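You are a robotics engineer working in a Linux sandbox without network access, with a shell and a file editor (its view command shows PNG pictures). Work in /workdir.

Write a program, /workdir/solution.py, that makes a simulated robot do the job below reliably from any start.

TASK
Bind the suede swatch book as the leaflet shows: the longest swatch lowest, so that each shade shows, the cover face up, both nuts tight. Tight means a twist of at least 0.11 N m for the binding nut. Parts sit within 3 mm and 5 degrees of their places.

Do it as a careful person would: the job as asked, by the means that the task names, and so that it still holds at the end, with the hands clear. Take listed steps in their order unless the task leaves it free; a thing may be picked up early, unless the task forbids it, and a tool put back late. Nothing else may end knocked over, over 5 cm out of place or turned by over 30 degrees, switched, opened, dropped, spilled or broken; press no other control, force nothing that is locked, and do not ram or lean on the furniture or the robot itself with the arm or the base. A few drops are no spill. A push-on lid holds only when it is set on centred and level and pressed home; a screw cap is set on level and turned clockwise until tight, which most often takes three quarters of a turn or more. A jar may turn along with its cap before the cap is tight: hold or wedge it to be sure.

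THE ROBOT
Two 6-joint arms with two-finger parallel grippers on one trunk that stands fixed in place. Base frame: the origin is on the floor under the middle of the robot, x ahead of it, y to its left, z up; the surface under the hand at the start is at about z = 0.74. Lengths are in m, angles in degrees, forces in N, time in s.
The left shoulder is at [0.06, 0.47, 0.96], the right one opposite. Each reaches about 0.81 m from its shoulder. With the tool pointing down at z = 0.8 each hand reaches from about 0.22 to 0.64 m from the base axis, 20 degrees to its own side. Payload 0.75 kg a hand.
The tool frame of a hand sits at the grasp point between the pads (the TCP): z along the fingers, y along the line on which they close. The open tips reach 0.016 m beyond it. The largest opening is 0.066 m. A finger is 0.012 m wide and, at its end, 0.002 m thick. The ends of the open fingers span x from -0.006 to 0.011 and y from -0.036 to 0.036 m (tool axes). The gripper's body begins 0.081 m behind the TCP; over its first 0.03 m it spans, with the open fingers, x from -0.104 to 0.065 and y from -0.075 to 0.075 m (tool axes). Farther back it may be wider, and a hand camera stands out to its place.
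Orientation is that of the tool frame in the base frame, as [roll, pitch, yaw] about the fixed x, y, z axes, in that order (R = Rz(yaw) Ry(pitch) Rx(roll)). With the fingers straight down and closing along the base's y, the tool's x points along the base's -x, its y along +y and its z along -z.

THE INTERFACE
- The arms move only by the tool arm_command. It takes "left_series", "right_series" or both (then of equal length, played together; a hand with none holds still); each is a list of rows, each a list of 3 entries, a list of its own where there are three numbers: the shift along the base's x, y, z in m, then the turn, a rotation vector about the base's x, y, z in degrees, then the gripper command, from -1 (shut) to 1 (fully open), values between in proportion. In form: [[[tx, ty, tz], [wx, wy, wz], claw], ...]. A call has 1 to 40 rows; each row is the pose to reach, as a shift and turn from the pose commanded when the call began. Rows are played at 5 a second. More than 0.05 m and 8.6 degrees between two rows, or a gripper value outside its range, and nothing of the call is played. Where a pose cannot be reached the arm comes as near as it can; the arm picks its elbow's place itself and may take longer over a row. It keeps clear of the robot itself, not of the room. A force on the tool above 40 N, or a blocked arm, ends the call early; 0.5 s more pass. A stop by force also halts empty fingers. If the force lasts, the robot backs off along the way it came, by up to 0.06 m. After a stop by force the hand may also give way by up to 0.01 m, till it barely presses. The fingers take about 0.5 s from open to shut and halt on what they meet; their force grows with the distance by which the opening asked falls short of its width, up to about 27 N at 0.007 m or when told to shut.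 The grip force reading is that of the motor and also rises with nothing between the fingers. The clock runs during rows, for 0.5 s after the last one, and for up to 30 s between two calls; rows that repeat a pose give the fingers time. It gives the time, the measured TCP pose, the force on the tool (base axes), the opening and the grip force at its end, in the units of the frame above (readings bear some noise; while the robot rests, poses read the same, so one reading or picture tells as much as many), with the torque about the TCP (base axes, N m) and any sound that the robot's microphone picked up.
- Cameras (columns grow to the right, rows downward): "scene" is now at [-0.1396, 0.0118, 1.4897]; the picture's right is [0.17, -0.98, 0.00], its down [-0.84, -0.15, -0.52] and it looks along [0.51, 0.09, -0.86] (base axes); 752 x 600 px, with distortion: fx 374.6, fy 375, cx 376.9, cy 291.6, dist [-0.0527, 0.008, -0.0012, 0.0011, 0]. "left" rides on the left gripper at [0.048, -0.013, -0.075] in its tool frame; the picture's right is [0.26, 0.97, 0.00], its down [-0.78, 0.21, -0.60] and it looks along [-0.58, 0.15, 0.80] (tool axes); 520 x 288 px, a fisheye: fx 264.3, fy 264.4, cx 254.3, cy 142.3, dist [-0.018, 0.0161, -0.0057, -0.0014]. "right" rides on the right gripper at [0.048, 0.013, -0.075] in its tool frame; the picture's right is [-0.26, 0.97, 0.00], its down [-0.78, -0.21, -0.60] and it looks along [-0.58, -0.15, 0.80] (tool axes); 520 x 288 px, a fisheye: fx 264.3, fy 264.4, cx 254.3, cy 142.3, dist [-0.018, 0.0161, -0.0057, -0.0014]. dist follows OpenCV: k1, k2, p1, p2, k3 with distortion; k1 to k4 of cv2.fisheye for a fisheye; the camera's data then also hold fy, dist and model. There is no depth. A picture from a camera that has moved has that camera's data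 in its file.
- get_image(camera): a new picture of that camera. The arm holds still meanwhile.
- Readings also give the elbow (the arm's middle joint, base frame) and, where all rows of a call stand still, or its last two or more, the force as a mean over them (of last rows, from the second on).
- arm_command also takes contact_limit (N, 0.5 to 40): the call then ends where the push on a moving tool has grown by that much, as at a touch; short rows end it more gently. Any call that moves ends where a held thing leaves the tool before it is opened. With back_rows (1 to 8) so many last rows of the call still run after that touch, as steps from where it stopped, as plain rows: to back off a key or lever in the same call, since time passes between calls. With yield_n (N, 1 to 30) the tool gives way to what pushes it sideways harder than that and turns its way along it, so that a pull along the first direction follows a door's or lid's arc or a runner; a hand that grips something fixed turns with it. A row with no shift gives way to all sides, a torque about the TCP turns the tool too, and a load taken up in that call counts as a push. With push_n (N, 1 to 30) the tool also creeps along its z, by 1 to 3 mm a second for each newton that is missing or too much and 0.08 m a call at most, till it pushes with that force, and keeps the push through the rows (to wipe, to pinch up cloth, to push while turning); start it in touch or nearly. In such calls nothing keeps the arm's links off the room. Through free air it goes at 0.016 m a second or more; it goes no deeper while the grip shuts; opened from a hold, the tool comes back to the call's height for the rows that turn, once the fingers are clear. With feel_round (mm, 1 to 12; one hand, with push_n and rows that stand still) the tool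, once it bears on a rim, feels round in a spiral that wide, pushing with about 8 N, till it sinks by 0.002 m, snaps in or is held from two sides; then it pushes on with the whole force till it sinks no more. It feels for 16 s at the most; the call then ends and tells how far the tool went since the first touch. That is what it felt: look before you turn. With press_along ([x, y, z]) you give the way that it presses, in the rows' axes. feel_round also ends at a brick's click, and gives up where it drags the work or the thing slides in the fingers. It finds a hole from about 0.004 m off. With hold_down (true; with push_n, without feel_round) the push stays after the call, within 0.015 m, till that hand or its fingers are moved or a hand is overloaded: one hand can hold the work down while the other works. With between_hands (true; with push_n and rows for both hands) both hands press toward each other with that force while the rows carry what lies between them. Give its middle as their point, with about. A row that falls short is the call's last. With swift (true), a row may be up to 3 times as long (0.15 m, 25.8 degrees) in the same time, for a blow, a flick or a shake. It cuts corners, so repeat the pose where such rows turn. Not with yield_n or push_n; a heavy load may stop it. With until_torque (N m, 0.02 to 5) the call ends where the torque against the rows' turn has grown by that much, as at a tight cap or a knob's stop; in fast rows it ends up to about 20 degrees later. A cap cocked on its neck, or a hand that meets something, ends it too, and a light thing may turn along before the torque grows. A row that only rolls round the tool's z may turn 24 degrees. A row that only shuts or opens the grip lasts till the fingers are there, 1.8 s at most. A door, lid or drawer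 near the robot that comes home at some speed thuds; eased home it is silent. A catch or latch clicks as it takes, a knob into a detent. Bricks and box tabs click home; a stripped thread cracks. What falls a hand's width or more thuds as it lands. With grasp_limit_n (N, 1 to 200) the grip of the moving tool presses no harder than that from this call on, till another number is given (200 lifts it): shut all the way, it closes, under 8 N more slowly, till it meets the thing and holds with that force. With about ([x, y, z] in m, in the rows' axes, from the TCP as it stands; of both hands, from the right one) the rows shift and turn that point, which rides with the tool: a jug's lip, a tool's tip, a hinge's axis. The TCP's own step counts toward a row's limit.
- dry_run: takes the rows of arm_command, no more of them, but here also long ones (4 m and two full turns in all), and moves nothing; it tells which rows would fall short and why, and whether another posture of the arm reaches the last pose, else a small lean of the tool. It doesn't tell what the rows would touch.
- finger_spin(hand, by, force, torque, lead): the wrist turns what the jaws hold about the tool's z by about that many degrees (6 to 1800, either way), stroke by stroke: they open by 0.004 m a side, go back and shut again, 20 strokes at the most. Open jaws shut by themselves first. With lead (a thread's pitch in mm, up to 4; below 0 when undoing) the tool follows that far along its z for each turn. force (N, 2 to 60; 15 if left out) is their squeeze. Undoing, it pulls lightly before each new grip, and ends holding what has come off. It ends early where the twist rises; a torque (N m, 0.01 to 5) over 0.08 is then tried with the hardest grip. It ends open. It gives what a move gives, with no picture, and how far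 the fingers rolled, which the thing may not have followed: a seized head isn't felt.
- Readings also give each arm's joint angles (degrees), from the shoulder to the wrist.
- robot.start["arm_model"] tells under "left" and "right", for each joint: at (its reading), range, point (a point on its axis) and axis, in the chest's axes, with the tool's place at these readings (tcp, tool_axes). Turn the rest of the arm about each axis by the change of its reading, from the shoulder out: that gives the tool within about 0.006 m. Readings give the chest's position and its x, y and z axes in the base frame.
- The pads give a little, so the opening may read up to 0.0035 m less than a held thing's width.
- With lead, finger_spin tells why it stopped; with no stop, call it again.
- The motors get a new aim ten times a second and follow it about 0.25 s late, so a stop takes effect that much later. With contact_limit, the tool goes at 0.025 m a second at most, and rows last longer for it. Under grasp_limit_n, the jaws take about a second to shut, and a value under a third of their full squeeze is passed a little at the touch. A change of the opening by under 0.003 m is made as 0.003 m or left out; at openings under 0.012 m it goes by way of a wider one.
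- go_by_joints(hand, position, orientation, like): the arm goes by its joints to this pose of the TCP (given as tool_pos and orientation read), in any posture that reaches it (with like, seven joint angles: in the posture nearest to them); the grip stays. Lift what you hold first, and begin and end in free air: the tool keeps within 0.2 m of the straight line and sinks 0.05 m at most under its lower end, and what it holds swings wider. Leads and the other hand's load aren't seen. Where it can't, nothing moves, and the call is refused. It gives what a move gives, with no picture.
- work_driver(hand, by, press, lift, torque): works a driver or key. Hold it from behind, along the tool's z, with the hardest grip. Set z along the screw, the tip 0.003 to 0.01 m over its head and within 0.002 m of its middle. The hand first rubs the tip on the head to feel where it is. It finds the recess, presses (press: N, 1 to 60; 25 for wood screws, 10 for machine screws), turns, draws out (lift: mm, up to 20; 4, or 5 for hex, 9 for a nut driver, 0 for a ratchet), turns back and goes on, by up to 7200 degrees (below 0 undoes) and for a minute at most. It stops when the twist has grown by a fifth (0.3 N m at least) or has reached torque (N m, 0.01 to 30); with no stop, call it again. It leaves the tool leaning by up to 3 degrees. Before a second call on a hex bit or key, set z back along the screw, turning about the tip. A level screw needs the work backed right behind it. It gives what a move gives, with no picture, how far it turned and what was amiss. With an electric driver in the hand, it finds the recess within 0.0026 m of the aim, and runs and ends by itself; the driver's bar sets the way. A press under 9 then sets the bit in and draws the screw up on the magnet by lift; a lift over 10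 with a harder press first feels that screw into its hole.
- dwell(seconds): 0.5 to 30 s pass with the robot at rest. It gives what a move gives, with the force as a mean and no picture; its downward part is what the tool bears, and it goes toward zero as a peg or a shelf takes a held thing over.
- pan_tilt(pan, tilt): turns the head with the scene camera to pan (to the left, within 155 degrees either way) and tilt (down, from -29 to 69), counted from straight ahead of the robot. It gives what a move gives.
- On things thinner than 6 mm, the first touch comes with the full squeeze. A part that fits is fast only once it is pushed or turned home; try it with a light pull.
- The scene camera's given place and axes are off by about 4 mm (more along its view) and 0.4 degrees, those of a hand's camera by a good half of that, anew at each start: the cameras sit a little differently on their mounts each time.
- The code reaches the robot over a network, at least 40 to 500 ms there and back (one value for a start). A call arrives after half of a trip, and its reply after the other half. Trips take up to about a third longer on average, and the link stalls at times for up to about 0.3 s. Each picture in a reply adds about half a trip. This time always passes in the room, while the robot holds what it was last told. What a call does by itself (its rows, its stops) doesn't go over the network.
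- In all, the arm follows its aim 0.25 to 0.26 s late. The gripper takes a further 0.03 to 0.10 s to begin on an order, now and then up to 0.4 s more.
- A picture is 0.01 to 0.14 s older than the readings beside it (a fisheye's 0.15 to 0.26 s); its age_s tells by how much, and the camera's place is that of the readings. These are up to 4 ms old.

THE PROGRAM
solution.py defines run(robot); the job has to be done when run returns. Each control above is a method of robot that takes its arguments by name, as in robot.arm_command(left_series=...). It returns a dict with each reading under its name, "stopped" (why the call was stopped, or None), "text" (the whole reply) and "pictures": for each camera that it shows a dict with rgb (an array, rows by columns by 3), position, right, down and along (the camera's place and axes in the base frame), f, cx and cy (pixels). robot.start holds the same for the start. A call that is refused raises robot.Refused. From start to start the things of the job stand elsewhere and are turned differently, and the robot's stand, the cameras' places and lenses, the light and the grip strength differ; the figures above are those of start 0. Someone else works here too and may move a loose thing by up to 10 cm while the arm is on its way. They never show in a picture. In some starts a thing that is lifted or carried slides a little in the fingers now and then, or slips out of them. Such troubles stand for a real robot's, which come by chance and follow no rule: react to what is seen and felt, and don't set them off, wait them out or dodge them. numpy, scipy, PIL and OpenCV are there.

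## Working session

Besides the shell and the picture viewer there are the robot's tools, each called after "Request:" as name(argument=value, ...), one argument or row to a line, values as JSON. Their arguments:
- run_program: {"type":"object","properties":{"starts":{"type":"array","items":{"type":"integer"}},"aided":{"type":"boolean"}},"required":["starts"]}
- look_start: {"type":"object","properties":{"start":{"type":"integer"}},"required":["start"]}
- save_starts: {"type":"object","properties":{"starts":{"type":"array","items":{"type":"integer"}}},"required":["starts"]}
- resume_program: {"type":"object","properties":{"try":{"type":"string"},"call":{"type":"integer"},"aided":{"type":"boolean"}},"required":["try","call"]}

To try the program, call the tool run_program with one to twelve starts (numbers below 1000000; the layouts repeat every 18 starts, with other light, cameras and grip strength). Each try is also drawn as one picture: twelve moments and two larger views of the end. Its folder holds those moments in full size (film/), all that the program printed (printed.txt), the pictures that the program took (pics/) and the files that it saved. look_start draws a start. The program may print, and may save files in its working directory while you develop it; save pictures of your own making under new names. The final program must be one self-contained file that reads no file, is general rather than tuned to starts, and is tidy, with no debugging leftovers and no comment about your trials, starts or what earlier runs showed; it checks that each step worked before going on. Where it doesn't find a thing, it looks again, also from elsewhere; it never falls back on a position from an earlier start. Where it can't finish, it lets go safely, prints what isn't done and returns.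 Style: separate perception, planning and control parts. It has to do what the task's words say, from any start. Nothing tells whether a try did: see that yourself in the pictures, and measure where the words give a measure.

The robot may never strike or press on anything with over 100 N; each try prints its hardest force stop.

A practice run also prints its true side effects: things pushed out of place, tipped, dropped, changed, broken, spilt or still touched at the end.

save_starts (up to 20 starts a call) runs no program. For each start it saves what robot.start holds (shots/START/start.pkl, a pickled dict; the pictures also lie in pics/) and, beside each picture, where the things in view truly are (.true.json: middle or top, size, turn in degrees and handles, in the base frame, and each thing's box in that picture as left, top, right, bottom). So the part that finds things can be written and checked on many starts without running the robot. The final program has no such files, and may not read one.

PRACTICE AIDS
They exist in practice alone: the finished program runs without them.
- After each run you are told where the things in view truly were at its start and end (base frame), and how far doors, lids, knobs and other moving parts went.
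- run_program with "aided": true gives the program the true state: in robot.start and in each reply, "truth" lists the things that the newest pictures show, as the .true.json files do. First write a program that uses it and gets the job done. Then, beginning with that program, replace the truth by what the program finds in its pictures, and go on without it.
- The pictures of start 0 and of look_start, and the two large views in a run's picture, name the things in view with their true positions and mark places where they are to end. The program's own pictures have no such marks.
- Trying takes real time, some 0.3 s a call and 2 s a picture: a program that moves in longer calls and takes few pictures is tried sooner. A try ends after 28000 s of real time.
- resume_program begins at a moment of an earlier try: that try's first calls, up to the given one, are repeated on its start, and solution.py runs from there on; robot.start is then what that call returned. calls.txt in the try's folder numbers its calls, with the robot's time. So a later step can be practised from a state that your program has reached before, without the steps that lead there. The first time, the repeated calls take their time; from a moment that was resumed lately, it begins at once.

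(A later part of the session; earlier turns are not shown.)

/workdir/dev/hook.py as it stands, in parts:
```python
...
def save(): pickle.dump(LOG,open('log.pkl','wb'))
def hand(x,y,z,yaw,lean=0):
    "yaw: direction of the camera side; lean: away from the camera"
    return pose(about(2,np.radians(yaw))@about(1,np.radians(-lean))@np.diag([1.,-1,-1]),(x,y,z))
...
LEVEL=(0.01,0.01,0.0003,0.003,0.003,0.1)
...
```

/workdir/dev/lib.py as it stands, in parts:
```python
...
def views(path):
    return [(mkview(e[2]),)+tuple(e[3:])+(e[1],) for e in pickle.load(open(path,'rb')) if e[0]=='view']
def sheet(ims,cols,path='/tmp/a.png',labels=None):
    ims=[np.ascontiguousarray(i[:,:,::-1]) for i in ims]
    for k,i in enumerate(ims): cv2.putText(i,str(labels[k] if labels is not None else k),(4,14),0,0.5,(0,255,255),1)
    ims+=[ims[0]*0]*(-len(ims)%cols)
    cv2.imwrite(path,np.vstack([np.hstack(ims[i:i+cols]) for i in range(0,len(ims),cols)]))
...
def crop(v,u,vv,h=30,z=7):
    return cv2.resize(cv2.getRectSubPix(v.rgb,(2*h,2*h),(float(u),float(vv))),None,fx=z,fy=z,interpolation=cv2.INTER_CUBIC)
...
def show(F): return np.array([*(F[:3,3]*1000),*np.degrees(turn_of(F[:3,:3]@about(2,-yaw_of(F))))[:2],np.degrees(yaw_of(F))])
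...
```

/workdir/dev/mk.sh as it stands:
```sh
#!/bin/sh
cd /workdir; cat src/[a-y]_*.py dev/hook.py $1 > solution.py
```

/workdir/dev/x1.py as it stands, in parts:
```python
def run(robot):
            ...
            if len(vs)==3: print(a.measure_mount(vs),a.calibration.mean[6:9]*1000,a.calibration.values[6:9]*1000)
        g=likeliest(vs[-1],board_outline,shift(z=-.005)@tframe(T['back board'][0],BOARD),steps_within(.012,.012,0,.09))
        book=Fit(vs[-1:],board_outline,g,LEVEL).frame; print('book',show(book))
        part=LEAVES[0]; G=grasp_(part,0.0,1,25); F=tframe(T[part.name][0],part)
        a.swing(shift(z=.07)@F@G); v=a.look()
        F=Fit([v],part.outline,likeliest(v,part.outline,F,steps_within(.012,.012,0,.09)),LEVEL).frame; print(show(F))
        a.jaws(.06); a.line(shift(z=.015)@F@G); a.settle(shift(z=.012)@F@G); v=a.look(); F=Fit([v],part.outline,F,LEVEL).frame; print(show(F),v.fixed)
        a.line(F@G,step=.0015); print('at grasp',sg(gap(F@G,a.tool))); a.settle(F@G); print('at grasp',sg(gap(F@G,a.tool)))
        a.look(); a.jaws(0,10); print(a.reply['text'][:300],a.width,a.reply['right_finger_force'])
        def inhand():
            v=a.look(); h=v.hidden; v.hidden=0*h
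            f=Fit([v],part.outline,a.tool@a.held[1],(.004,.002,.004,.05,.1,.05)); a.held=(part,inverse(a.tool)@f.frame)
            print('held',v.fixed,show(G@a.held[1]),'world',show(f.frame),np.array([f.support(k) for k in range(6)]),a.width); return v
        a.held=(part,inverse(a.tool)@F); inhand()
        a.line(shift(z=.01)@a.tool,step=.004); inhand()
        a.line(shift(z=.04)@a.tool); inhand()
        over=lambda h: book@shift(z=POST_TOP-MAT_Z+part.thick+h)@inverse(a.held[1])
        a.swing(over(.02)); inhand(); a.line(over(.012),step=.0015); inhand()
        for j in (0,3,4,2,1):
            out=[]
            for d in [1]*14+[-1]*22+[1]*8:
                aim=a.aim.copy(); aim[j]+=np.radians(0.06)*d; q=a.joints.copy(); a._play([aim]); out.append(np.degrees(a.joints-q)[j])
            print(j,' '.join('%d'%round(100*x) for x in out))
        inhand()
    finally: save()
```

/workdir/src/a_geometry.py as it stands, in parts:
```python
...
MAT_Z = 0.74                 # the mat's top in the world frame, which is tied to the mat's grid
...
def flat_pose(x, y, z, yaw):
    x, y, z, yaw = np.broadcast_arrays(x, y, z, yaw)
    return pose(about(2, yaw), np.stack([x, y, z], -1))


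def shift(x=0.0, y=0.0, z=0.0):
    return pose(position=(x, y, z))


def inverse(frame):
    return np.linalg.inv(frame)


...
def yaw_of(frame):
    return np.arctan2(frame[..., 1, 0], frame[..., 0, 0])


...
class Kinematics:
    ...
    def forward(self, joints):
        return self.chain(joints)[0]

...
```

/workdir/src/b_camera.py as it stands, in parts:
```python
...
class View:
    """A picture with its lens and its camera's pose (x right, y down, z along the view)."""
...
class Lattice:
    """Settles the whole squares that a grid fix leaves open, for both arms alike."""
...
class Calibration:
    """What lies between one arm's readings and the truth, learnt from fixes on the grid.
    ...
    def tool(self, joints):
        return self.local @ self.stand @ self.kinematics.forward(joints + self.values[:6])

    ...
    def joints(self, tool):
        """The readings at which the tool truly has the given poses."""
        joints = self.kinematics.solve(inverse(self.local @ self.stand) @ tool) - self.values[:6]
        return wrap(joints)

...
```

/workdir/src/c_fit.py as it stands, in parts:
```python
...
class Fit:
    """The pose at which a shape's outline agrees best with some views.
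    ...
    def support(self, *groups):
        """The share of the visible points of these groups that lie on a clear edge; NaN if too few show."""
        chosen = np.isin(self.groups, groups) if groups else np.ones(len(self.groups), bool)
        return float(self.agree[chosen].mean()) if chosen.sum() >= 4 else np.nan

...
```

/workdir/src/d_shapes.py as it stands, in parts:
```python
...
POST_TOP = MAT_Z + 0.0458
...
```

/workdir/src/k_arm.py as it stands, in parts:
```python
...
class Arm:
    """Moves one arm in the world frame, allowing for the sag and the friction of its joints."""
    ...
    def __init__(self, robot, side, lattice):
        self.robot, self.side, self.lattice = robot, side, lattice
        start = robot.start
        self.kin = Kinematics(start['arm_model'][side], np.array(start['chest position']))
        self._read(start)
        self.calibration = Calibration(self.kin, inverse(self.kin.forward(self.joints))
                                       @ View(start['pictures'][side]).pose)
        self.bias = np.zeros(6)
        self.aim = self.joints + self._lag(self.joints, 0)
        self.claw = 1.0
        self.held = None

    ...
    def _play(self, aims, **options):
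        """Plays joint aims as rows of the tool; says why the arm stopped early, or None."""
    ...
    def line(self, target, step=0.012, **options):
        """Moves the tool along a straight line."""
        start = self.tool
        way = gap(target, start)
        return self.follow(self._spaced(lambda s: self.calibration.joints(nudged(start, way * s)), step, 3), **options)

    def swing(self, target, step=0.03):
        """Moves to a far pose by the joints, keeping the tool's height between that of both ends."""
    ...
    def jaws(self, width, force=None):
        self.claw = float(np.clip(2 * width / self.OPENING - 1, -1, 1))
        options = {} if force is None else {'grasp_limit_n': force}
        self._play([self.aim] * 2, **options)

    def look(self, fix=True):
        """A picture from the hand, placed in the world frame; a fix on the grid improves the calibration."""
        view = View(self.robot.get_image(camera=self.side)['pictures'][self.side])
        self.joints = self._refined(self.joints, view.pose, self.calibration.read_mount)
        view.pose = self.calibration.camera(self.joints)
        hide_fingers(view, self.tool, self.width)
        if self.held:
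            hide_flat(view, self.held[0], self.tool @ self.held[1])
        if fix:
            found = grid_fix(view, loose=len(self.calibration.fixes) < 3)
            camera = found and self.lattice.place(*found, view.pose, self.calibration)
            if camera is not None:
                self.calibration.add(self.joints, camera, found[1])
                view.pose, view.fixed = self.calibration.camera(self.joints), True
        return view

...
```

Request:
run_program(
  starts=[3],
)

```text
start 3: the program ran to its end; ended at 274 s after 312 calls; force stops 0; side effects: none; picture: runs/010_start3/film.png
truly, at the start (base frame, m): back board middle [0.382, 0.05, 0.763], turned -90.0 degrees; brown swatch middle [0.477, -0.129, 0.758], turned -85.0 degrees; red swatch middle [0.393, 0.288, 0.758], turned -92.0 degrees; orange swatch middle [0.327, -0.143, 0.758], turned -85.0 degrees; beige swatch middle [0.543, 0.284, 0.758], turned -92.0 degrees; green swatch middle [0.318, 0.29, 0.758], turned -92.0 degrees; blue swatch middle [0.552, -0.122, 0.758], turned -85.0 degrees; grey swatch middle [0.468, 0.286, 0.758], turned -92.0 degrees; front cover middle [0.402, -0.136, 0.758], turned -85.0 degrees; binding plate middle [0.52, 0.091, 0.757], turned -103.0 degrees; binding nut middle [0.396, 0.402, 0.746], turned 162.0 degrees; binding nut middle [0.29, 0.12, 0.746], turned -153.0 degrees; swatch rack middle [0.44, -0.133, 0.748], turned -85.0 degrees; swatch rack middle [0.43, 0.287, 0.748], turned -92.0 degrees; plate rest middle [0.52, 0.091, 0.747], turned -103.0 degrees; swatch book leaflet middle [0.672, 0.062, 0.885], turned -91.0 degrees
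truly, at the end (base frame, m): back board middle [0.382, 0.05, 0.763], turned -90.0 degrees; brown swatch middle [0.477, -0.129, 0.758], turned -85.0 degrees; red swatch middle [0.393, 0.288, 0.758], turned -92.0 degrees; orange swatch middle [0.327, -0.143, 0.758], turned -85.0 degrees; beige swatch middle [0.543, 0.284, 0.758], turned -92.0 degrees; green swatch middle [0.318, 0.29, 0.758], turned -92.0 degrees; blue swatch middle [0.552, -0.122, 0.758], turned -85.0 degrees; grey swatch middle [0.468, 0.286, 0.758], turned -92.0 degrees; front cover middle [0.402, -0.136, 0.758], turned -85.0 degrees; binding plate middle [0.52, 0.091, 0.757], turned -103.0 degrees; binding nut middle [0.396, 0.402, 0.746], turned 162.0 degrees; binding nut middle [0.29, 0.12, 0.746], turned -153.0 degrees; swatch rack middle [0.44, -0.133, 0.748], turned -85.0 degrees; plate rest middle [0.52, 0.091, 0.747], turned -103.0 degrees; swatch book leaflet middle [0.672, 0.062, 0.885], turned -91.0 degrees; swatch rack middle [0.43, 0.287, 0.748], turned -92.0 degrees
```

```bash
cd /workdir/dev && cat > t16.py <<'E'
from lib import *
O=pickle.load(open('/workdir/runs/010_start3/steps.pkl','rb'))
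for r,n,Q in O:
    print(r,n,'step sd',np.diff(Q,axis=0).std(0),'end',Q[-1])
    if n[0]=='q': print('    ',' '.join('%d'%round(100*x) for x in np.diff(Q[:,int(n[1])])))
E
python t16.py
```

```text
0.4 null step sd [ 0.01  0.02  0.02  0.03  0.02  0.01] end [-0.05  0.07  0.13 -0.03 -0.04 -0.02]
0.4 tiny step sd [ 0.01  0.02  0.02  0.02  0.02  0.01] end [-0.01  0.05  0.15 -0.02 -0.04 -0.00]
0.4 q5 step sd [ 0.01  0.02  0.05  0.05  0.20  0.16] end [ 0.03  0.04  0.37  0.13 -0.47  0.93]
     -6 0 -2 0 21 7 5 5 58 4 1 0
0.4 q4 step sd [ 0.01  0.01  0.02  0.04  0.22  0.08] end [ 0.09  0.09 -0.08 -0.10  1.01  0.46]
     -1 0 0 -1 79 0 1 -3 -9 0 0 0 0 2 58 -20 1 0 -9 4
0.4 q3 step sd [ 0.01  0.01  0.02  0.14  0.12  0.08] end [ 0.08  0.01 -0.04  0.92  0.53  0.12]
     0 0 0 0 3 26 0 0 0 -2 0 0 58 0 0 3 1 1 -1 0
0.4 q1 step sd [ 0.01  0.07  0.02  0.06  0.12  0.03] end [ 0.03  0.69  0.07  0.22 -0.40 -0.01]
     1 1 -2 -2 4 5 1 1 4 -3 3 1 29 17 1 2 4 1 1 0
0.4 q0 step sd [ 0.05  0.02  0.02  0.08  0.06  0.10] end [ 0.49  0.20  0.08  0.21  0.22 -0.16]
     1 -1 2 6 2 1 1 10 1 15 -3 0 1 9 1 4
0.5 null step sd [ 0.01  0.01  0.02  0.02  0.02  0.03] end [-0.08  0.06 -0.11  0.06 -0.00 -0.00]
0.5 tiny step sd [ 0.01  0.01  0.02  0.01  0.02  0.01] end [-0.05  0.10 -0.20 -0.05  0.01 -0.02]
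0.5 q5 step sd [ 0.02  0.02  0.02  0.02  0.09  0.06] end [-0.13  0.18 -0.10  0.05 -0.33  0.33]
     0 -1 0 0 4 0 0 -1 4 2 20 6
0.5 q4 step sd [ 0.01  0.02  0.06  0.06  0.24  0.08] end [-0.04  0.08  0.08 -0.12  1.31  0.60]
     1 0 -1 1 -1 90 -27 3 0 -11 -10 28 -9 20 0 0 48 -3 1 0
0.5 q3 step sd [ 0.01  0.01  0.02  0.11  0.14  0.01] end [ 0.04  0.16 -0.36  0.95  0.30 -0.03]
     0 5 0 0 0 0 5 0 30 -1 0 3 4 0 45 7 -3 0 0 0
0.5 q1 step sd [ 0.01  0.06  0.02  0.05  0.15  0.02] end [ 0.03  0.77  0.08  0.04 -0.04 -0.04]
     1 2 0 0 0 0 8 1 1 1 0 13 10 12 1 1 2 3 0 23
0.5 q0 step sd [ 0.05  0.01  0.01  0.03  0.06  0.04] end [ 0.50  0.15 -0.04  0.03 -0.05  0.22]
     1 -1 1 1 1 1 4 -1 5 6 19 0 12 1 1 1
0.575 null step sd [ 0.00  0.01  0.01  0.01  0.03  0.05] end [-0.05  0.05 -0.06  0.01 -0.11 -0.07]
0.575 tiny step sd [ 0.01  0.01  0.01  0.01  0.01  0.01] end [-0.07  0.06 -0.04 -0.04 -0.06 -0.04]
0.575 q5 step sd [ 0.01  0.01  0.12  0.02  0.12  0.10] end [-0.09  0.10 -0.48 -0.04  0.32  0.51]
     -2 0 1 0 -1 0 5 33 16 0 -2 1
0.575 q4 step sd [ 0.01  0.06  0.22  0.04  0.27  0.05] end [-0.10  0.30  0.30 -0.02  1.40  0.38]
     25 0 3 58 4 -13 -12 -1 4 80 -50 -7 -4 25 4 1 1 -11 34 0
0.575 q3 step sd [ 0.01  0.02  0.15  0.09  0.11  0.03] end [-0.01  0.04 -0.48  0.94  0.11  0.18]
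     1 -1 -3 0 0 27 8 5 1 -1 0 0 -5 17 16 0 0 28 0 0
0.575 q1 step sd [ 0.01  0.10  0.26  0.02  0.30  0.01] end [-0.01  0.90 -0.36  0.05  0.66  0.04]
     0 0 43 3 0 2 1 4 2 19 0 3 0 1 1 1 1 -2 2 8
0.575 q0 step sd [ 0.06  0.05  0.13  0.02  0.16  0.03] end [ 0.67  0.73 -1.28 -0.00  0.61  0.08]
     0 1 -1 1 2 -1 0 2 2 16 2 17 11 6 5 6
```

```bash
cd /workdir && cat > dev/x3.py <<'E'
def run(robot):
    lat=Lattice(); a=Arm(robot,'right',lat); out=[]
    for reach in (.50,):
        a.swing(hand(.06+reach*.8,-.47+reach*.6,.84,180))
        for j in (4,3):
          for sgn,rows in ((1,40),(-1,20),(1,10),(-1,5),(1,2)):
            Q=[a.joints.copy()]
            for i in range(16):
                a._play([a.aim+np.eye(6)[j]*np.radians(0.08)*sgn*(k+1)/rows for k in range(rows)]); Q.append(a.joints.copy())
            out.append((reach,'q%d rows %d'%(j,rows),np.degrees(np.array(Q)-Q[0])))
    pickle.dump(out,open('steps.pkl','wb'))
E
dev/mk.sh dev/x3.py
```

```text
(no output)
```

Request:
resume_program(
  try="010_start3",
  call=1,
)

```text
start 3: the program crashed; ended at 2 s after 0 calls; force stops 0; side effects: none; picture: runs/011_start3/film.png
truly, at the start (base frame, m): back board middle [0.382, 0.05, 0.763], turned -90.0 degrees; brown swatch middle [0.477, -0.129, 0.758], turned -85.0 degrees; red swatch middle [0.393, 0.288, 0.758], turned -92.0 degrees; orange swatch middle [0.327, -0.143, 0.758], turned -85.0 degrees; beige swatch middle [0.543, 0.284, 0.758], turned -92.0 degrees; green swatch middle [0.318, 0.29, 0.758], turned -92.0 degrees; blue swatch middle [0.552, -0.122, 0.758], turned -85.0 degrees; grey swatch middle [0.468, 0.286, 0.758], turned -92.0 degrees; front cover middle [0.402, -0.136, 0.758], turned -85.0 degrees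; binding plate middle [0.52, 0.091, 0.757], turned -103.0 degrees; binding nut middle [0.396, 0.402, 0.746], turned 162.0 degrees; binding nut middle [0.29, 0.12, 0.746], turned -153.0 degrees; swatch rack middle [0.44, -0.133, 0.748], turned -85.0 degrees; swatch rack middle [0.43, 0.287, 0.748], turned -92.0 degrees; plate rest middle [0.52, 0.091, 0.747], turned -103.0 degrees; swatch book leaflet middle [0.672, 0.062, 0.885], turned -91.0 degrees
truly, at the end (base frame, m): back board middle [0.382, 0.05, 0.763], turned -90.0 degrees; brown swatch middle [0.477, -0.129, 0.758], turned -85.0 degrees; red swatch middle [0.393, 0.288, 0.758], turned -92.0 degrees; orange swatch middle [0.327, -0.143, 0.758], turned -85.0 degrees; beige swatch middle [0.543, 0.284, 0.758], turned -92.0 degrees; green swatch middle [0.318, 0.29, 0.758], turned -92.0 degrees; blue swatch middle [0.552, -0.122, 0.758], turned -85.0 degrees; grey swatch middle [0.468, 0.286, 0.758], turned -92.0 degrees; front cover middle [0.402, -0.136, 0.758], turned -85.0 degrees; binding plate middle [0.52, 0.091, 0.757], turned -103.0 degrees; binding nut middle [0.396, 0.402, 0.746], turned 162.0 degrees; binding nut middle [0.29, 0.12, 0.746], turned -153.0 degrees; swatch rack middle [0.44, -0.133, 0.748], turned -85.0 degrees; swatch rack middle [0.43, 0.287, 0.748], turned -92.0 degrees; plate rest middle [0.52, 0.091, 0.747], turned -103.0 degrees; swatch book leaflet middle [0.672, 0.062, 0.885], turned -91.0 degrees
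Traceback (most recent call last):
  File "solution.py", line 818, in run
    lat=Lattice(); a=Arm(robot,'right',lat); out=[]
                     ~~~^^^^^^^^^^^^^^^^^^^
  File "solution.py", line 651, in __init__
    @ View(start['pictures'][side]).pose)
           ~~~~~~~~~~~~~~~~~^^^^^^
KeyError: 'right'
```

```bash
cd /workdir/dev; sed -i 's/010_/011_/' t16.py; python t16.py
```

```text
Traceback (most recent call last):
  File "/workdir/dev/t16.py", line 2, in <module>
    O=pickle.load(open('/workdir/runs/011_start3/steps.pkl','rb'))
                  ~~~~^^^^^^^^^^^^^^^^^^^^^^^^^^^^^^^^^^^^^^^^^^^
FileNotFoundError: [Errno 2] No such file or directory: '/workdir/runs/011_start3/steps.pkl'
```

```bash
cd /workdir && python - <<'E'
s=open('src/k_arm.py').read()
s=s.replace("""        self.calibration = Calibration(self.kin, inverse(self.kin.forward(self.joints))
                                       @ View(start['pictures'][side]).pose)
""","""        self.calibration = Calibration(self.kin, inverse(self.kin.forward(self.joints)) @ self._picture().pose)
""")
s=s.replace("""        view = View(self.robot.get_image(camera=self.side)['pictures'][self.side])
""","""        view = self._picture()
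""")
s=s.replace("""    def look(self, fix=True):""","""    def _picture(self):
        return View(self.robot.get_image(camera=self.side)['pictures'][self.side])

    def look(self, fix=True):""")
open('src/k_arm.py','w').write(s)
E
dev/mk.sh dev/x3.py
```

```text
(no output)
```

Request:
run_program(
  starts=[3],
)

```text
start 3: the program ran to its end; ended at 603 s after 162 calls; force stops 0; side effects: none; picture: runs/012_start3/film.png
truly, at the start (base frame, m): back board middle [0.382, 0.05, 0.763], turned -90.0 degrees; brown swatch middle [0.477, -0.129, 0.758], turned -85.0 degrees; red swatch middle [0.393, 0.288, 0.758], turned -92.0 degrees; orange swatch middle [0.327, -0.143, 0.758], turned -85.0 degrees; beige swatch middle [0.543, 0.284, 0.758], turned -92.0 degrees; green swatch middle [0.318, 0.29, 0.758], turned -92.0 degrees; blue swatch middle [0.552, -0.122, 0.758], turned -85.0 degrees; grey swatch middle [0.468, 0.286, 0.758], turned -92.0 degrees; front cover middle [0.402, -0.136, 0.758], turned -85.0 degrees; binding plate middle [0.52, 0.091, 0.757], turned -103.0 degrees; binding nut middle [0.396, 0.402, 0.746], turned 162.0 degrees; binding nut middle [0.29, 0.12, 0.746], turned -153.0 degrees; swatch rack middle [0.44, -0.133, 0.748], turned -85.0 degrees; swatch rack middle [0.43, 0.287, 0.748], turned -92.0 degrees; plate rest middle [0.52, 0.091, 0.747], turned -103.0 degrees; swatch book leaflet middle [0.672, 0.062, 0.885], turned -91.0 degrees
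truly, at the end (base frame, m): back board middle [0.382, 0.05, 0.763], turned -90.0 degrees; brown swatch middle [0.477, -0.129, 0.758], turned -85.0 degrees; red swatch middle [0.393, 0.288, 0.758], turned -92.0 degrees; orange swatch middle [0.327, -0.143, 0.758], turned -85.0 degrees; beige swatch middle [0.543, 0.284, 0.758], turned -92.0 degrees; green swatch middle [0.318, 0.29, 0.758], turned -92.0 degrees; blue swatch middle [0.552, -0.122, 0.758], turned -85.0 degrees; grey swatch middle [0.468, 0.286, 0.758], turned -92.0 degrees; front cover middle [0.402, -0.136, 0.758], turned -85.0 degrees; binding plate middle [0.52, 0.091, 0.757], turned -103.0 degrees; binding nut middle [0.396, 0.402, 0.746], turned 162.0 degrees; binding nut middle [0.29, 0.12, 0.746], turned -153.0 degrees; swatch rack middle [0.44, -0.133, 0.748], turned -85.0 degrees; plate rest middle [0.52, 0.091, 0.747], turned -103.0 degrees; swatch rack middle [0.43, 0.287, 0.748], turned -92.0 degrees; swatch book leaflet middle [0.672, 0.062, 0.885], turned -91.0 degrees
```

```bash
cd /workdir/dev; sed -i 's/011_/012_/' t16.py; python t16.py
```

```text
0.5 q4 rows 40 step sd [ 0.02  0.04  0.17  0.07  0.28  0.03] end [-0.16  0.49 -0.44  0.01  1.29 -0.18]
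     -11 1 -21 11 -2 41 3 0 -13 70 -4 -7 -9 -4 75 1
0.5 q4 rows 20 step sd [ 0.01  0.03  0.07  0.09  0.23  0.05] end [ 0.11  0.12  0.00  0.18 -1.23  0.06]
     0 3 0 -25 -9 -7 -6 -17 19 -12 15 -81 -4 -8 30 -20
0.5 q4 rows 10 step sd [ 0.01  0.01  0.07  0.06  0.20  0.02] end [-0.08 -0.10  0.24 -0.07  0.76 -0.07]
     -8 8 0 -15 18 -11 0 -9 69 8 -16 -4 25 5 10 -5
0.5 q4 rows 5 step sd [ 0.01  0.02  0.06  0.04  0.22  0.02] end [-0.02  0.10 -0.51 -0.12 -0.90  0.06]
     1 0 17 -7 3 3 7 -15 -31 4 -16 -9 8 20 -74 -1
0.5 q4 rows 2 step sd [ 0.02  0.01  0.03  0.03  0.14  0.02] end [ 0.00 -0.04  0.38  0.21  0.78  0.01]
     -4 8 2 4 -3 3 28 5 12 0 -8 48 0 0 -8 -10
0.5 q3 rows 40 step sd [ 0.02  0.03  0.13  0.13  0.23  0.04] end [ 0.08 -0.08 -0.02  0.92  0.58 -0.20]
     0 0 0 -1 2 4 4 36 1 -1 6 1 -1 -3 40 5
0.5 q3 rows 20 step sd [ 0.01  0.02  0.08  0.14  0.10  0.09] end [-0.10  0.11 -0.19 -0.91 -0.08 -0.06]
     -3 4 2 -3 0 0 0 -45 0 -3 0 -1 0 -38 -1 0
0.5 q3 rows 10 step sd [ 0.02  0.02  0.07  0.12  0.12  0.04] end [ 0.05 -0.13  0.61  0.75 -0.57  0.16]
     0 0 0 -3 2 -1 36 1 0 4 -4 4 35 1 0 -1
0.5 q3 rows 5 step sd [ 0.02  0.02  0.05  0.13  0.08  0.04] end [-0.01  0.02 -0.46 -0.88  0.55 -0.06]
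     2 0 0 4 -4 0 1 -39 -12 4 -3 1 1 -3 0 -38
0.5 q3 rows 2 step sd [ 0.01  0.02  0.06  0.13  0.09  0.04] end [ 0.01 -0.01  0.24  0.88 -0.37 -0.03]
     -3 3 -2 28 2 0 0 0 0 50 3 0 0 3 3 0
```

```bash
cd /workdir/dev && cat > t17.py <<'E'
from lib import *
O=pickle.load(open('/workdir/runs/010_start3/steps.pkl','rb'))
for k in (2,3,9,12,19):
    r,n,Q=O[k]; print(r,n)
    for j in range(6): print('   ',j,' '.join('%4d'%round(100*x) for x in Q[:,j]))
O=pickle.load(open('/workdir/runs/012_start3/steps.pkl','rb'))
for k in (0,5):
    r,n,Q=O[k]; print(r,n)
    for j in range(6): print('   ',j,' '.join('%4d'%round(100*x) for x in Q[:,j]))
E
python t17.py; sed -n 1,3p /workdir/runs/012_start3/printed.txt
```

```text
0.4 q5
    0    0    1    1   -1   -1    1   -1   -2   -1    0    2    3    3
    1    0    3    4    6    6    5    2    2    1    7    3    4    4
    2    0   12   12   12   12   15   25   25   34   29   35   36   37
    3    0    7    7   10   10   11   13   15   13    3   12   13   13
    4    0  -41  -42  -39  -39  -48  -60  -60  -69  -18  -42  -43  -47
    5    0   -6   -6   -8   -8   13   20   26   31   89   93   94   93
0.4 q4
    0    0    1    1    1    1    0   -1    1    0    2    2    3    3    3    5    8    7    9    9    8    9
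    1    0    1    1    1    2    1    2    5    3    3    3    3    3    3    2    7    6    7    7    9    9
    2    0    1    1    1    1    1    0   -4   -3   -2   -2   -2   -2   -2   -5   -6   -5   -8   -8   -8   -8
    3    0    0    0    0    0   -6   -6   -6   -6   -6   -6   -6   -6   -6   -5  -20  -11  -10  -10   -6  -10
    4    0   -1   -1   -1   -2   78   78   78   75   66   66   66   66   66   68  126  106  106  106   98  101
    5    0    0    0    0    0    2    2    2   22   17   17   18   18   18   18   49   45   46   46   44   46
0.5 q5
    0    0   -1   -2   -2   -2   -5   -5   -6   -7   -5   -5  -12  -13
    1    0    1    7   11   11   11   11   11   13   15   16   15   18
    2    0   -1   -2   -9  -10  -10  -10  -11  -10   -9   -9   -8  -10
    3    0   -1    0   -1   -1    3    3    3    2    2   -3    3    5
    4    0   12    9   12   11  -13  -13  -13  -18  -33  -30  -33  -33
    5    0    0   -1   -1   -1    3    3    2    2    6    8   28   33
0.5 q1
    0    0    0    1    1    1    1    1    1    2    1    2    2    1    2    1    1    1    1    5    4    3
    1    0    1    3    3    2    2    3   10   11   13   13   14   26   36   48   49   50   52   55   54   77
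    2    0    1   -3   -3    0    2    3    4    5    3    3    5    5    7    3    3    3    3    1    6    8
    3    0    1    0    0    2    1    2   21   21   25   22   22   12   15   14   14   14   15   12   12    4
    4    0  -17   -1   -1  -18  -19  -23    7    7   10  -11  -16   -2    9   11   10    9   -4  -32  -37   -4
    5    0    0    1    1    0    0    0    1    2    0    2   -8   -6   -6   -7   -7   -7   -7   -4   -4   -4
0.575 q1
    0    0    0    0   -1   -1    0   -1   -1   -1   -1   -1   -1    2   -1   -2   -1   -3   -2   -1    0   -1
    1    0    0    0   43   46   46   48   48   52   55   74   74   77   78   79   79   81   82   80   82   90
    2    0   -2   -2 -104 -109 -102 -102 -104 -100 -102 -106 -107  -93  -89  -91  -54  -52  -23  -21  -32  -36
    3    0    1    1    1    1    0    4    4    4    4    5    6    2    4    1    1    6    6    7    4    5
    4    0   -7   -7   95   96   58   61   60   57   58   77   76   45   71   49   13   16   -3   37   36   66
    5    0    0    0   -1   -1    0   -1   -1   -1   -1   -2   -1    1   -2   -2   -1    4    4    4    5    4
0.5 q4 rows 40
    0    0   -4   -2   -4   -4   -5   -6   -9  -12  -16  -15  -17  -18  -17  -19  -20  -16
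    1    0   10   19   24   24   29   31   34   37   37   36   39   43   45   42   40   49
    2    0  -16  -26  -23  -14  -14  -17  -18  -20    3  -31  -38  -38  -32   -4   -5  -44
    3    0    0    0    1    6    7   10   13   16   16   24   24   28   28   30    6    1
    4    0  -11  -10  -31  -20  -22   19   21   21    7   77   73   66   57   53  128  129
    5    0   -2   -2   -3    3   -5  -10  -13  -16  -12  -17  -18  -20  -19  -21  -23  -18
0.5 q3 rows 40
    0    0   -2   -2   -1    1    3    4    4    5    3    6    3    7   10   11    8    8
    1    0   -5   -8  -11  -13  -17  -12   -7   -7   -5  -11  -12  -10   -7   -7   -9   -8
    2    0   30   33   32   23   29   10   -9  -12    6   26   21   14    5   10    2   -2
    3    0    0    0    0    0    1    5    9   45   45   44   50   51   50   47   87   92
    4    0   -7  -10   -5   19    0   54   72   22   17   22   32   26   28   18   61   58
    5    0   -5   -5   -4   -3   -2   -3   -4   -5  -14  -11  -18  -16  -10   -9  -18  -20
```

```bash
cd /workdir && cat > dev/x3.py <<'E'
def run(robot):
    lat=Lattice(); a=Arm(robot,'right',lat); out=[]; E=np.radians(np.eye(6))
    for reach in (.56,):
        a.swing(hand(.06+reach*.8,-.47+reach*.6,.88,180))
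        for j,d,exc,n in ((4,.06,4,18),(4,-.06,1.5,18),(3,.06,4,16),(0,.06,4,16),(1,.35,0,10),(1,.15,4,10),(2,-.08,4,18),(4,0,4,10)):
            Q=[a.joints.copy()]
            for i in range(n):
                aim=a.aim+E[j]*d
                a._play([aim+E[5]*exc,aim] if exc else [aim]); Q.append(a.joints.copy())
            out.append((reach,'q%d exc %s'%(j,exc),np.degrees(np.array(Q)-Q[0])))
    pickle.dump(out,open('steps.pkl','wb'))
E
dev/mk.sh dev/x3.py; cat > dev/t17.py <<'E'
from lib import *
for r,n,Q in pickle.load(open(sorted(glob.glob('/workdir/runs/*/steps.pkl'))[-1],'rb')):
    print(r,n)
    for j in range(6): print('   ',j,' '.join('%4d'%round(100*x) for x in Q[:,j]))
E
```

```text
(no output)
```

Request:
run_program(
  starts=[3],
)

```text
start 3: the program ran to its end; ended at 128 s after 118 calls; force stops 0; side effects: none; picture: runs/013_start3/film.png
truly, at the start (base frame, m): back board middle [0.382, 0.05, 0.763], turned -90.0 degrees; brown swatch middle [0.477, -0.129, 0.758], turned -85.0 degrees; red swatch middle [0.393, 0.288, 0.758], turned -92.0 degrees; orange swatch middle [0.327, -0.143, 0.758], turned -85.0 degrees; beige swatch middle [0.543, 0.284, 0.758], turned -92.0 degrees; green swatch middle [0.318, 0.29, 0.758], turned -92.0 degrees; blue swatch middle [0.552, -0.122, 0.758], turned -85.0 degrees; grey swatch middle [0.468, 0.286, 0.758], turned -92.0 degrees; front cover middle [0.402, -0.136, 0.758], turned -85.0 degrees; binding plate middle [0.52, 0.091, 0.757], turned -103.0 degrees; binding nut middle [0.396, 0.402, 0.746], turned 162.0 degrees; binding nut middle [0.29, 0.12, 0.746], turned -153.0 degrees; swatch rack middle [0.44, -0.133, 0.748], turned -85.0 degrees; swatch rack middle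 [0.43, 0.287, 0.748], turned -92.0 degrees; plate rest middle [0.52, 0.091, 0.747], turned -103.0 degrees; swatch book leaflet middle [0.672, 0.062, 0.885], turned -91.0 degrees
truly, at the end (base frame, m): back board middle [0.382, 0.05, 0.763], turned -90.0 degrees; brown swatch middle [0.477, -0.129, 0.758], turned -85.0 degrees; red swatch middle [0.393, 0.288, 0.758], turned -92.0 degrees; orange swatch middle [0.327, -0.143, 0.758], turned -85.0 degrees; beige swatch middle [0.543, 0.284, 0.758], turned -92.0 degrees; green swatch middle [0.318, 0.29, 0.758], turned -92.0 degrees; blue swatch middle [0.552, -0.122, 0.758], turned -85.0 degrees; grey swatch middle [0.468, 0.286, 0.758], turned -92.0 degrees; front cover middle [0.402, -0.136, 0.758], turned -85.0 degrees; binding plate middle [0.52, 0.091, 0.757], turned -103.0 degrees; binding nut middle [0.396, 0.402, 0.746], turned 162.0 degrees; binding nut middle [0.29, 0.12, 0.746], turned -153.0 degrees; swatch rack middle [0.44, -0.133, 0.748], turned -85.0 degrees; plate rest middle [0.52, 0.091, 0.747], turned -103.0 degrees; swatch book leaflet middle [0.672, 0.062, 0.885], turned -91.0 degrees; swatch rack middle [0.43, 0.287, 0.748], turned -92.0 degrees
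```

```bash
cd /workdir/dev && python t17.py
```

```text
0.56 q4 exc 4
    0    0    2    2    2    3    2    0    2    2    3    2    3    2    1    4    4    4    3    4
    1    0   45   47   48   49   52   51   60   68   65   67   69   66   66   67   67   69   70   70
    2    0  -65  -50  -56  -56  -62  -60  -79  -99  -81  -75  -73  -67  -69  -69  -69  -55  -52  -51
    3    0   -6   -5   -3   -3    1    5    4    6    8    8    6    8   12    6    7   11   12    7
    4    0   27   15   52   34   58   85   75  108   83   99   77  117  126  129  129  103  103  106
    5    0   45   52   62   55   21   23   31   31   31   24   25   41   60   35   41   25   51   52
0.56 q4 exc 1.5
    0    0   -1    3    2    2    2    3    7    6    5    3    5    4    4    3    4    4    4    5
    1    0   -3   -1    0    0   -2   -2   -2   -2   -4   -2   -4   -3    0   -1   -3   -1   -2   -2
    2    0    7    9    8    8   17   20   50   48   58    3  -44  -31  -20    1    9    8   12   11
    3    0    2   -7   -5   -9  -25  -27  -13   -4  -11    1   -7   -3  -12  -10  -10  -10  -10  -19
    4    0   13  -13    7   -2  -32  -20  -49  -53  -32  -28  -28    0  -60  -91 -100 -101 -101  -97
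    5    0   -1   26    5   -5   27    7   -1   -6  -22  -35  -22   -4  -13  -13  -33    7    7    8
0.56 q3 exc 4
    0    0    0    1    0   -1    0    1    1   -1    0    3    2    0    1    1    1    0
    1    0    0    0    1    3   -1   -2   -2    0    0   -1   -2   -2    0    0    1    3
    2    0    0  -24  -21  -25   -3   -7   -8  -11   11   10    8  -47  -10    3   -3  -61
    3    0   16    4    6   49   40   36   37   60   60   62   78   69   98   98   99  112
    4    0    1    8   -5   23  -24   23   10  -10  -25    9   15   16   -6  -21   21   76
    5    0  -32    4  -20  -15   -3   -2   -2  -19  -38   -3  -19   -5  -31   -1  -21  -12
0.56 q0 exc 4
    0    0    2    2    3    0    5    7    6   19   20   31   36   45   55   63   66   74
    1    0    7    9    7    6    8   10   11    9    6   12   12    9    8   11   10   10
    2    0  -32   -9   46   47   33   30   34   58   48  -35  -18   -7    2   -1    2   23
    3    0   -4   -4   -6   -1  -11   19    7    7    2   -4   -3    1    3    4    6    4
    4    0   13  -58  -83  -40  -45  -51  -80  -94  -40    9  -55  -25  -59  -61  -39  -80
    5    0   12    1    1    0   13   -7    3   14    9   -9   -6  -14   26   11   14    2
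0.56 q1 exc 0
    0    0    1    0    0    4    3    3    5    5    7    6
    1    0    1   15   24   84  136  172  208  243  253  304
    2    0    1   23   23   15  -16  -19  -24  -12   21   19
    3    0   -1   15   14   -8  -10   -9   -8   13   11   11
    4    0   12   31  -11    3   31   40   41   57   -9   40
    5    0  -19  -31  -32  -27  -35  -35  -35  -31  -30  -32
0.56 q1 exc 4
    0    0    1    0    2    4    2    3    4    6    6    6
    1    0   16   36   45   57   93   96  126  139  171  186
    2    0    5    4    4   -2  -49  -12  -23  -23  -36  -54
    3    0   -2   -6  -11   -5  -13   -9   -9   -6  -16    3
    4    0  -26  -51   -7   -5   33  -50   18  -11  -13   18
    5    0   31   20   31   51   41   31   10   31   22    6
0.56 q2 exc 4
    0    0   -3   -1    0    0    1    2    2    4    3    2    2    6    4    6    2    7    4    2
    1    0   -2   11    9   10    7   12   12   13   11   14   11   11   14   15   17   16   15   14
    2    0   -7  -29  -14   24   22  -39  -52  -40  -41  -35  -40  -62  -75  -78  -77  -87  -90  -98
    3    0  -14    4   -8  -11  -20   -7   -9    1    0   -3    6   -3   -7  -10    8   -3    3    2
    4    0   22  -10  -36  -65  -43   19   -4  -28   -9  -66  -17  -22    3  -33  -20   14  -17  -15
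    5    0   23   20   25    4   16   16   27   37   46    7    5   33   42   14  -10   44   -1   41
0.56 q4 exc 4
    0    0    1    1    2    2    3    4    3    3    3    3
    1    0    0   -2    0    1    3   12   12   15   12   16
    2    0   -9   -6   -8  -10  -23  -96  -72  -82  -79  -65
    3    0  -10  -13  -19   -2   -8    7    1   -3   -9  -16
    4    0  -20  -19  -17   -7    9   51   -4   50   36   -5
    5    0  -17    3  -16  -18  -27  -36  -16  -27  -36  -25
```

```bash
cd /workdir && python - <<'E'
s=open('dev/x1.py').read()
i=s.index("        a.swing(over(.02))")
s=s[:i]+'''        a.jaws(0,18); inhand()
        def rel(): return show(inverse(book@shift(z=POST_TOP-MAT_Z+part.thick))@a.tool@a.held[1])
        def board():
            nonlocal book
            a.line(book@shift(y=-.055)@inverse(book)@over(.02)); v=a.look()
            f=Fit([v],board_outline,book,LEVEL,(8,6,4,3,2,2)); print('  board',v.fixed,show(inverse(book)@f.frame),np.array([f.support(k) for k in (0,1,2,10,11,20,21)]))
            book=f.frame@shift(z=MAT_Z-f.frame[2,3]); book=flat_pose(*book[:3,3],yaw_of(book))
        a.swing(over(.02)); board()
        fix=np.zeros(3)
        for dx,dy in ((0,0),(0,0),(0,0),(0,.001),(.001,0),(0,-.0015),(-.0015,0),(0,.002),(.002,0),(0,.003),(0,0)):
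            D=lambda: shift(*fix)@book@shift(dx,dy)@inverse(book)
            a.line(D()@over(.022)); 
            v=a.look(); h=v.hidden; v.hidden=0*h
            f=Fit([v],part.outline,a.tool@a.held[1],(.004,.002,.004,.05,.1,.05)); a.held=(part,inverse(a.tool)@f.frame)
            a.line(D()@over(.003),step=.0015); v=a.look(); r0=rel()
            a.line(D()@over(-.007),step=.0015); r1=rel(); F1=a.force.copy(); v=a.look(); v.hidden=0*v.hidden
            f=Fit([v],part.outline,a.tool@a.held[1],(.004,.002,.004,.05,.1,.05))
            print((dx,dy),'before',r0,'after',r1,'slip',show(inverse(a.tool@a.held[1])@f.frame),F1)
            a.line(shift(z=.015)@a.tool,step=.003)
            if dx or dy: board()
    finally: save()
'''
open('dev/x4.py','w').write(s.replace("print(a.reply['text'][:300],a.width,a.reply['right_finger_force'])","pass"))
E
dev/mk.sh dev/x4.py
```

```text
(no output)
```

Request:
run_program(
  starts=[3],
  aided=true,
)

```text
start 3: the program ran to its end; ended at 176 s after 124 calls; force stops 0; side effects: sb brown is still touched; picture: runs/014_start3/film.png
truly, at the start (base frame, m): back board middle [0.382, 0.05, 0.763], turned -90.0 degrees; brown swatch middle [0.477, -0.129, 0.758], turned -85.0 degrees; red swatch middle [0.393, 0.288, 0.758], turned -92.0 degrees; orange swatch middle [0.327, -0.143, 0.758], turned -85.0 degrees; beige swatch middle [0.543, 0.284, 0.758], turned -92.0 degrees; green swatch middle [0.318, 0.29, 0.758], turned -92.0 degrees; blue swatch middle [0.552, -0.122, 0.758], turned -85.0 degrees; grey swatch middle [0.468, 0.286, 0.758], turned -92.0 degrees; front cover middle [0.402, -0.136, 0.758], turned -85.0 degrees; binding plate middle [0.52, 0.091, 0.757], turned -103.0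 degrees; binding nut middle [0.396, 0.402, 0.746], turned 162.0 degrees; binding nut middle [0.29, 0.12, 0.746], turned -153.0 degrees; swatch rack middle [0.44, -0.133, 0.748], turned -85.0 degrees; swatch rack middle [0.43, 0.287, 0.748], turned -92.0 degrees; plate rest middle [0.52, 0.091, 0.747], turned -103.0 degrees; swatch book leaflet middle [0.672, 0.062, 0.885], turned -91.0 degrees
truly, at the end (base frame, m): back board middle [0.386, 0.058, 0.763], turned -90.0 degrees; brown swatch middle [0.386, 0.061, 0.797], turned -89.0 degrees; red swatch middle [0.393, 0.288, 0.758], turned -92.0 degrees; orange swatch middle [0.327, -0.143, 0.758], turned -85.0 degrees; beige swatch middle [0.543, 0.284, 0.758], turned -92.0 degrees; green swatch middle [0.318, 0.29, 0.758], turned -92.0 degrees; blue swatch middle [0.552, -0.122, 0.758], turned -85.0 degrees; grey swatch middle [0.468, 0.286, 0.758], turned -92.0 degrees; front cover middle [0.402, -0.136, 0.758], turned -85.0 degrees; binding plate middle [0.52, 0.091, 0.757], turned -103.0 degrees; binding nut middle [0.396, 0.402, 0.746], turned 162.0 degrees; binding nut middle [0.29, 0.12, 0.746], turned -153.0 degrees; plate rest middle [0.52, 0.091, 0.747], turned -103.0 degrees; swatch rack middle [0.43, 0.287, 0.748], turned -92.0 degrees; swatch rack middle [0.44, -0.133, 0.748], turned -85.0 degrees; swatch book leaflet middle [0.672, 0.062, 0.885], turned -91.0 degrees
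01] [ 0.97   nan  0.98  0.59  0.58   nan   nan]
(0, 0) before [ 0.01 -2.18  0.56 -0.07 -0.13 -0.03] after [-1.58 -0.99 -7.02 -0.20  0.03 -0.04] slip [-0.03  0.02 -0.27 -0.90 -0.03 -0.04] [-7.50 -9.60  2.80]
(0, 0) before [-1.61  1.17  4.21  0.45  0.59  0.14] after [-1.52 -0.49 -5.96 -0.11  0.53 -0.27] slip [-0.09  0.02 -0.39 -1.22  0.00 -0.01] [-2.50 -3.50  2.00]
(0, 0) before [ 1.23  2.13 -0.24  0.44 -0.27 -0.03] after [-1.74  2.63 -0.19  0.10  0.83 -0.20] slip [ 0.02  0.02  0.13 -0.10 -0.77 -0.03] [-5.00 -9.30  8.40]
(0, 0.001) before [ 1.97  0.90 -0.22  0.02 -0.20  0.13] after [-2.47  2.74 -0.04  0.26  0.77 -0.12] slip [-0.02 -0.01 -0.04 -0.57 -0.82 -0.12] [ -6.90 -10.70   8.40]
  board True [-4.33  0.93 -0.43 -0.02 -0.03  0.14] [ 0.95  0.94   nan   nan  0.80   nan   nan]
(0.001, 0) before [ 1.17  0.74 -0.48  0.11 -0.32 -0.06] after [ 0.65  0.58 -7.96  0.15 -0.07 -0.06] slip [ 0.03  0.06 -0.43 -1.59  0.18 -0.02] [ 0.40  1.50  1.50]
  board True [ 1.56  0.35 -0.36  0.12 -0.05 -0.13] [ 0.95  0.94  0.97  0.53  0.83   nan   nan]
(0, -0.0015) before [ 0.51 -1.31  0.01 -0.25 -0.08 -0.09] after [-0.52 -1.44 -6.69 -0.19  0.10 -0.10] slip [-0.03  0.05 -0.14 -0.94  0.20 -0.03] [-0.30  0.20  2.10]
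  board True [ 0.20 -0.47 -0.39  0.05 -0.02  0.21] [ 0.94  0.92  0.97  0.53  0.53   nan   nan]
(-0.0015, 0) before [-2.21 -0.72  2.09  0.09 -0.10  0.05] after [-4.23 -0.62 -0.02  0.10  0.50  0.27] slip [ 0.05  0.09 -0.12 -0.92 -0.45 -0.10] [ -8.40 -10.70   6.70]
  board True [-0.86  0.25 -0.44  0.07 -0.04  0.03] [ 0.95  0.91  0.96  0.46  0.53   nan   nan]
(0, 0.002) before [-0.95  2.63 -0.61 -0.17 -0.26 -0.09] after [-3.70  3.72 -0.12  0.17  0.75  0.21] slip [ 0.07 -0.05  0.38  0.77 -0.83 -0.06] [ 1.00  1.00  7.00]
  board True [-1.52  0.78 -0.05  0.06  0.05 -0.25] [ 0.97   nan  0.97  0.48  0.71   nan   nan]
(0.002, 0) before [ 2.61  1.83  2.16 -0.08 -0.31 -0.11] after [-0.04  2.18 -0.30  0.15  0.63 -0.48] slip [-0.04 -0.04  0.18  0.62 -0.66 -0.04] [ 1.60  1.40  7.30]
  board True [-2.20  0.72 -0.44  0.09  0.01  0.19] [ 0.97  0.91  0.95  0.69  0.57   nan   nan]
(0, 0.003) before [-1.01  2.66  1.07  0.03  0.15 -0.01] after [-2.38  2.75 -0.29 -0.07  0.56 -0.03] slip [ 0.01 -0.02  0.13  0.18 -0.61 -0.05] [-6.50 -8.50  7.60]
  board True [-0.76  0.45 -0.24  0.11 -0.11 -0.05] [ 0.97  0.81  0.91  0.66  0.59   nan   nan]
(0, 0) before [ 0.75 -0.28  0.09  0.04 -0.14  0.15] after [-2.31  0.45 -5.13  0.09  0.33  0.13] slip [-0.03  0.03  0.02 -0.13  0.20 -0.01] [-0.80 -2.00  2.20]
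```

```bash
cd /workdir/dev && cat > t18.py <<'E'
from lib import *
V=views('/workdir/runs/014_start3/log.pkl')
print(len(V)); 
for i,(v,tool,w,t,s) in enumerate(V): print(i,v.fixed,(tool[:3,3]*1000).round(0),end='; ')
idx=[12,14,15,17,18,20]
ims=[V[i][0].rgb for i in idx]
sheet(ims,3,labels=idx)
a=cv2.imread('/tmp/a.png')
row=[]
for i in (14,15,17,18,20,23,27,31,47):
    v=V[i][0]; row.append(np.vstack([crop(v,253,38,22,4)[:,:173],crop(v,288,170,22,4)[:,:173]]))
b=np.hstack(row)[:,:,::-1]; b=np.pad(b,((0,0),(0,a.shape[1]-b.shape[1]),(0,0)))
cv2.imwrite('/tmp/a.png',np.vstack([a,b]))
E
python t18.py
```

```text
53
0 True [ 361.00    3.00  883.00]; 1 True [400.00  -3.00 858.00]; 2 True [401.00 -21.00 853.00]; 3 True [361.00 -16.00 860.00]; 4 True [ 378.00   88.00  836.00]; 5 True [477.00 -89.00 837.00]; 6 True [475.00 -89.00 778.00]; 7 True [475.00 -89.00 766.00]; 8 True [473.00 -90.00 764.00]; 9 True [472.00 -91.00 775.00]; 10 True [472.00 -91.00 814.00]; 11 True [472.00 -91.00 816.00]; 12 True [ 330.00   91.00  819.00]; 13 True [ 384.00   90.00  815.00]; 14 True [ 382.00   92.00  795.00]; 15 True [ 384.00   93.00  788.00]; 16 True [ 385.00   92.00  817.00]; 17 True [ 386.00   93.00  799.00]; 18 True [ 385.00   93.00  788.00]; 19 True [ 386.00   89.00  816.00]; 20 True [ 387.00   90.00  794.00]; 21 True [ 388.00   93.00  794.00]; 22 True [ 387.00   88.00  814.00]; 23 True [ 386.00   90.00  794.00]; 24 True [ 388.00   94.00  794.00]; 25 True [ 330.00   87.00  812.00]; 26 True [ 385.00   93.00  811.00]; 27 True [ 386.00   95.00  794.00]; 28 True [ 387.00   95.00  785.00]; 29 True [ 332.00   94.00  814.00]; 30 True [ 385.00   91.00  812.00]; 31 True [ 385.00   94.00  794.00]; 32 True [ 385.00   94.00  787.00]; 33 True [ 332.00   93.00  816.00]; 34 True [ 383.00   94.00  811.00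]; 35 True [ 385.00   96.00  797.00]; 36 True [ 385.00   98.00  794.00]; 37 True [ 332.00   93.00  814.00]; 38 True [ 388.00   94.00  811.00]; 39 True [ 388.00   96.00  794.00]; 40 True [ 390.00   98.00  794.00]; 41 True [ 334.00   97.00  820.00]; 42 True [ 389.00   92.00  813.00]; 43 True [ 388.00   94.00  796.00]; 44 True [ 389.00   96.00  793.00]; 45 True [ 331.00   95.00  815.00]; 46 True [ 388.00   98.00  812.00]; 47 True [ 390.00  100.00  795.00]; 48 True [ 390.00  100.00  793.00]; 49 True [ 332.00   97.00  816.00]; 50 True [ 388.00   95.00  811.00]; 51 True [ 387.00   98.00  794.00]; 52 True [ 389.00  101.00  788.00]; 
```

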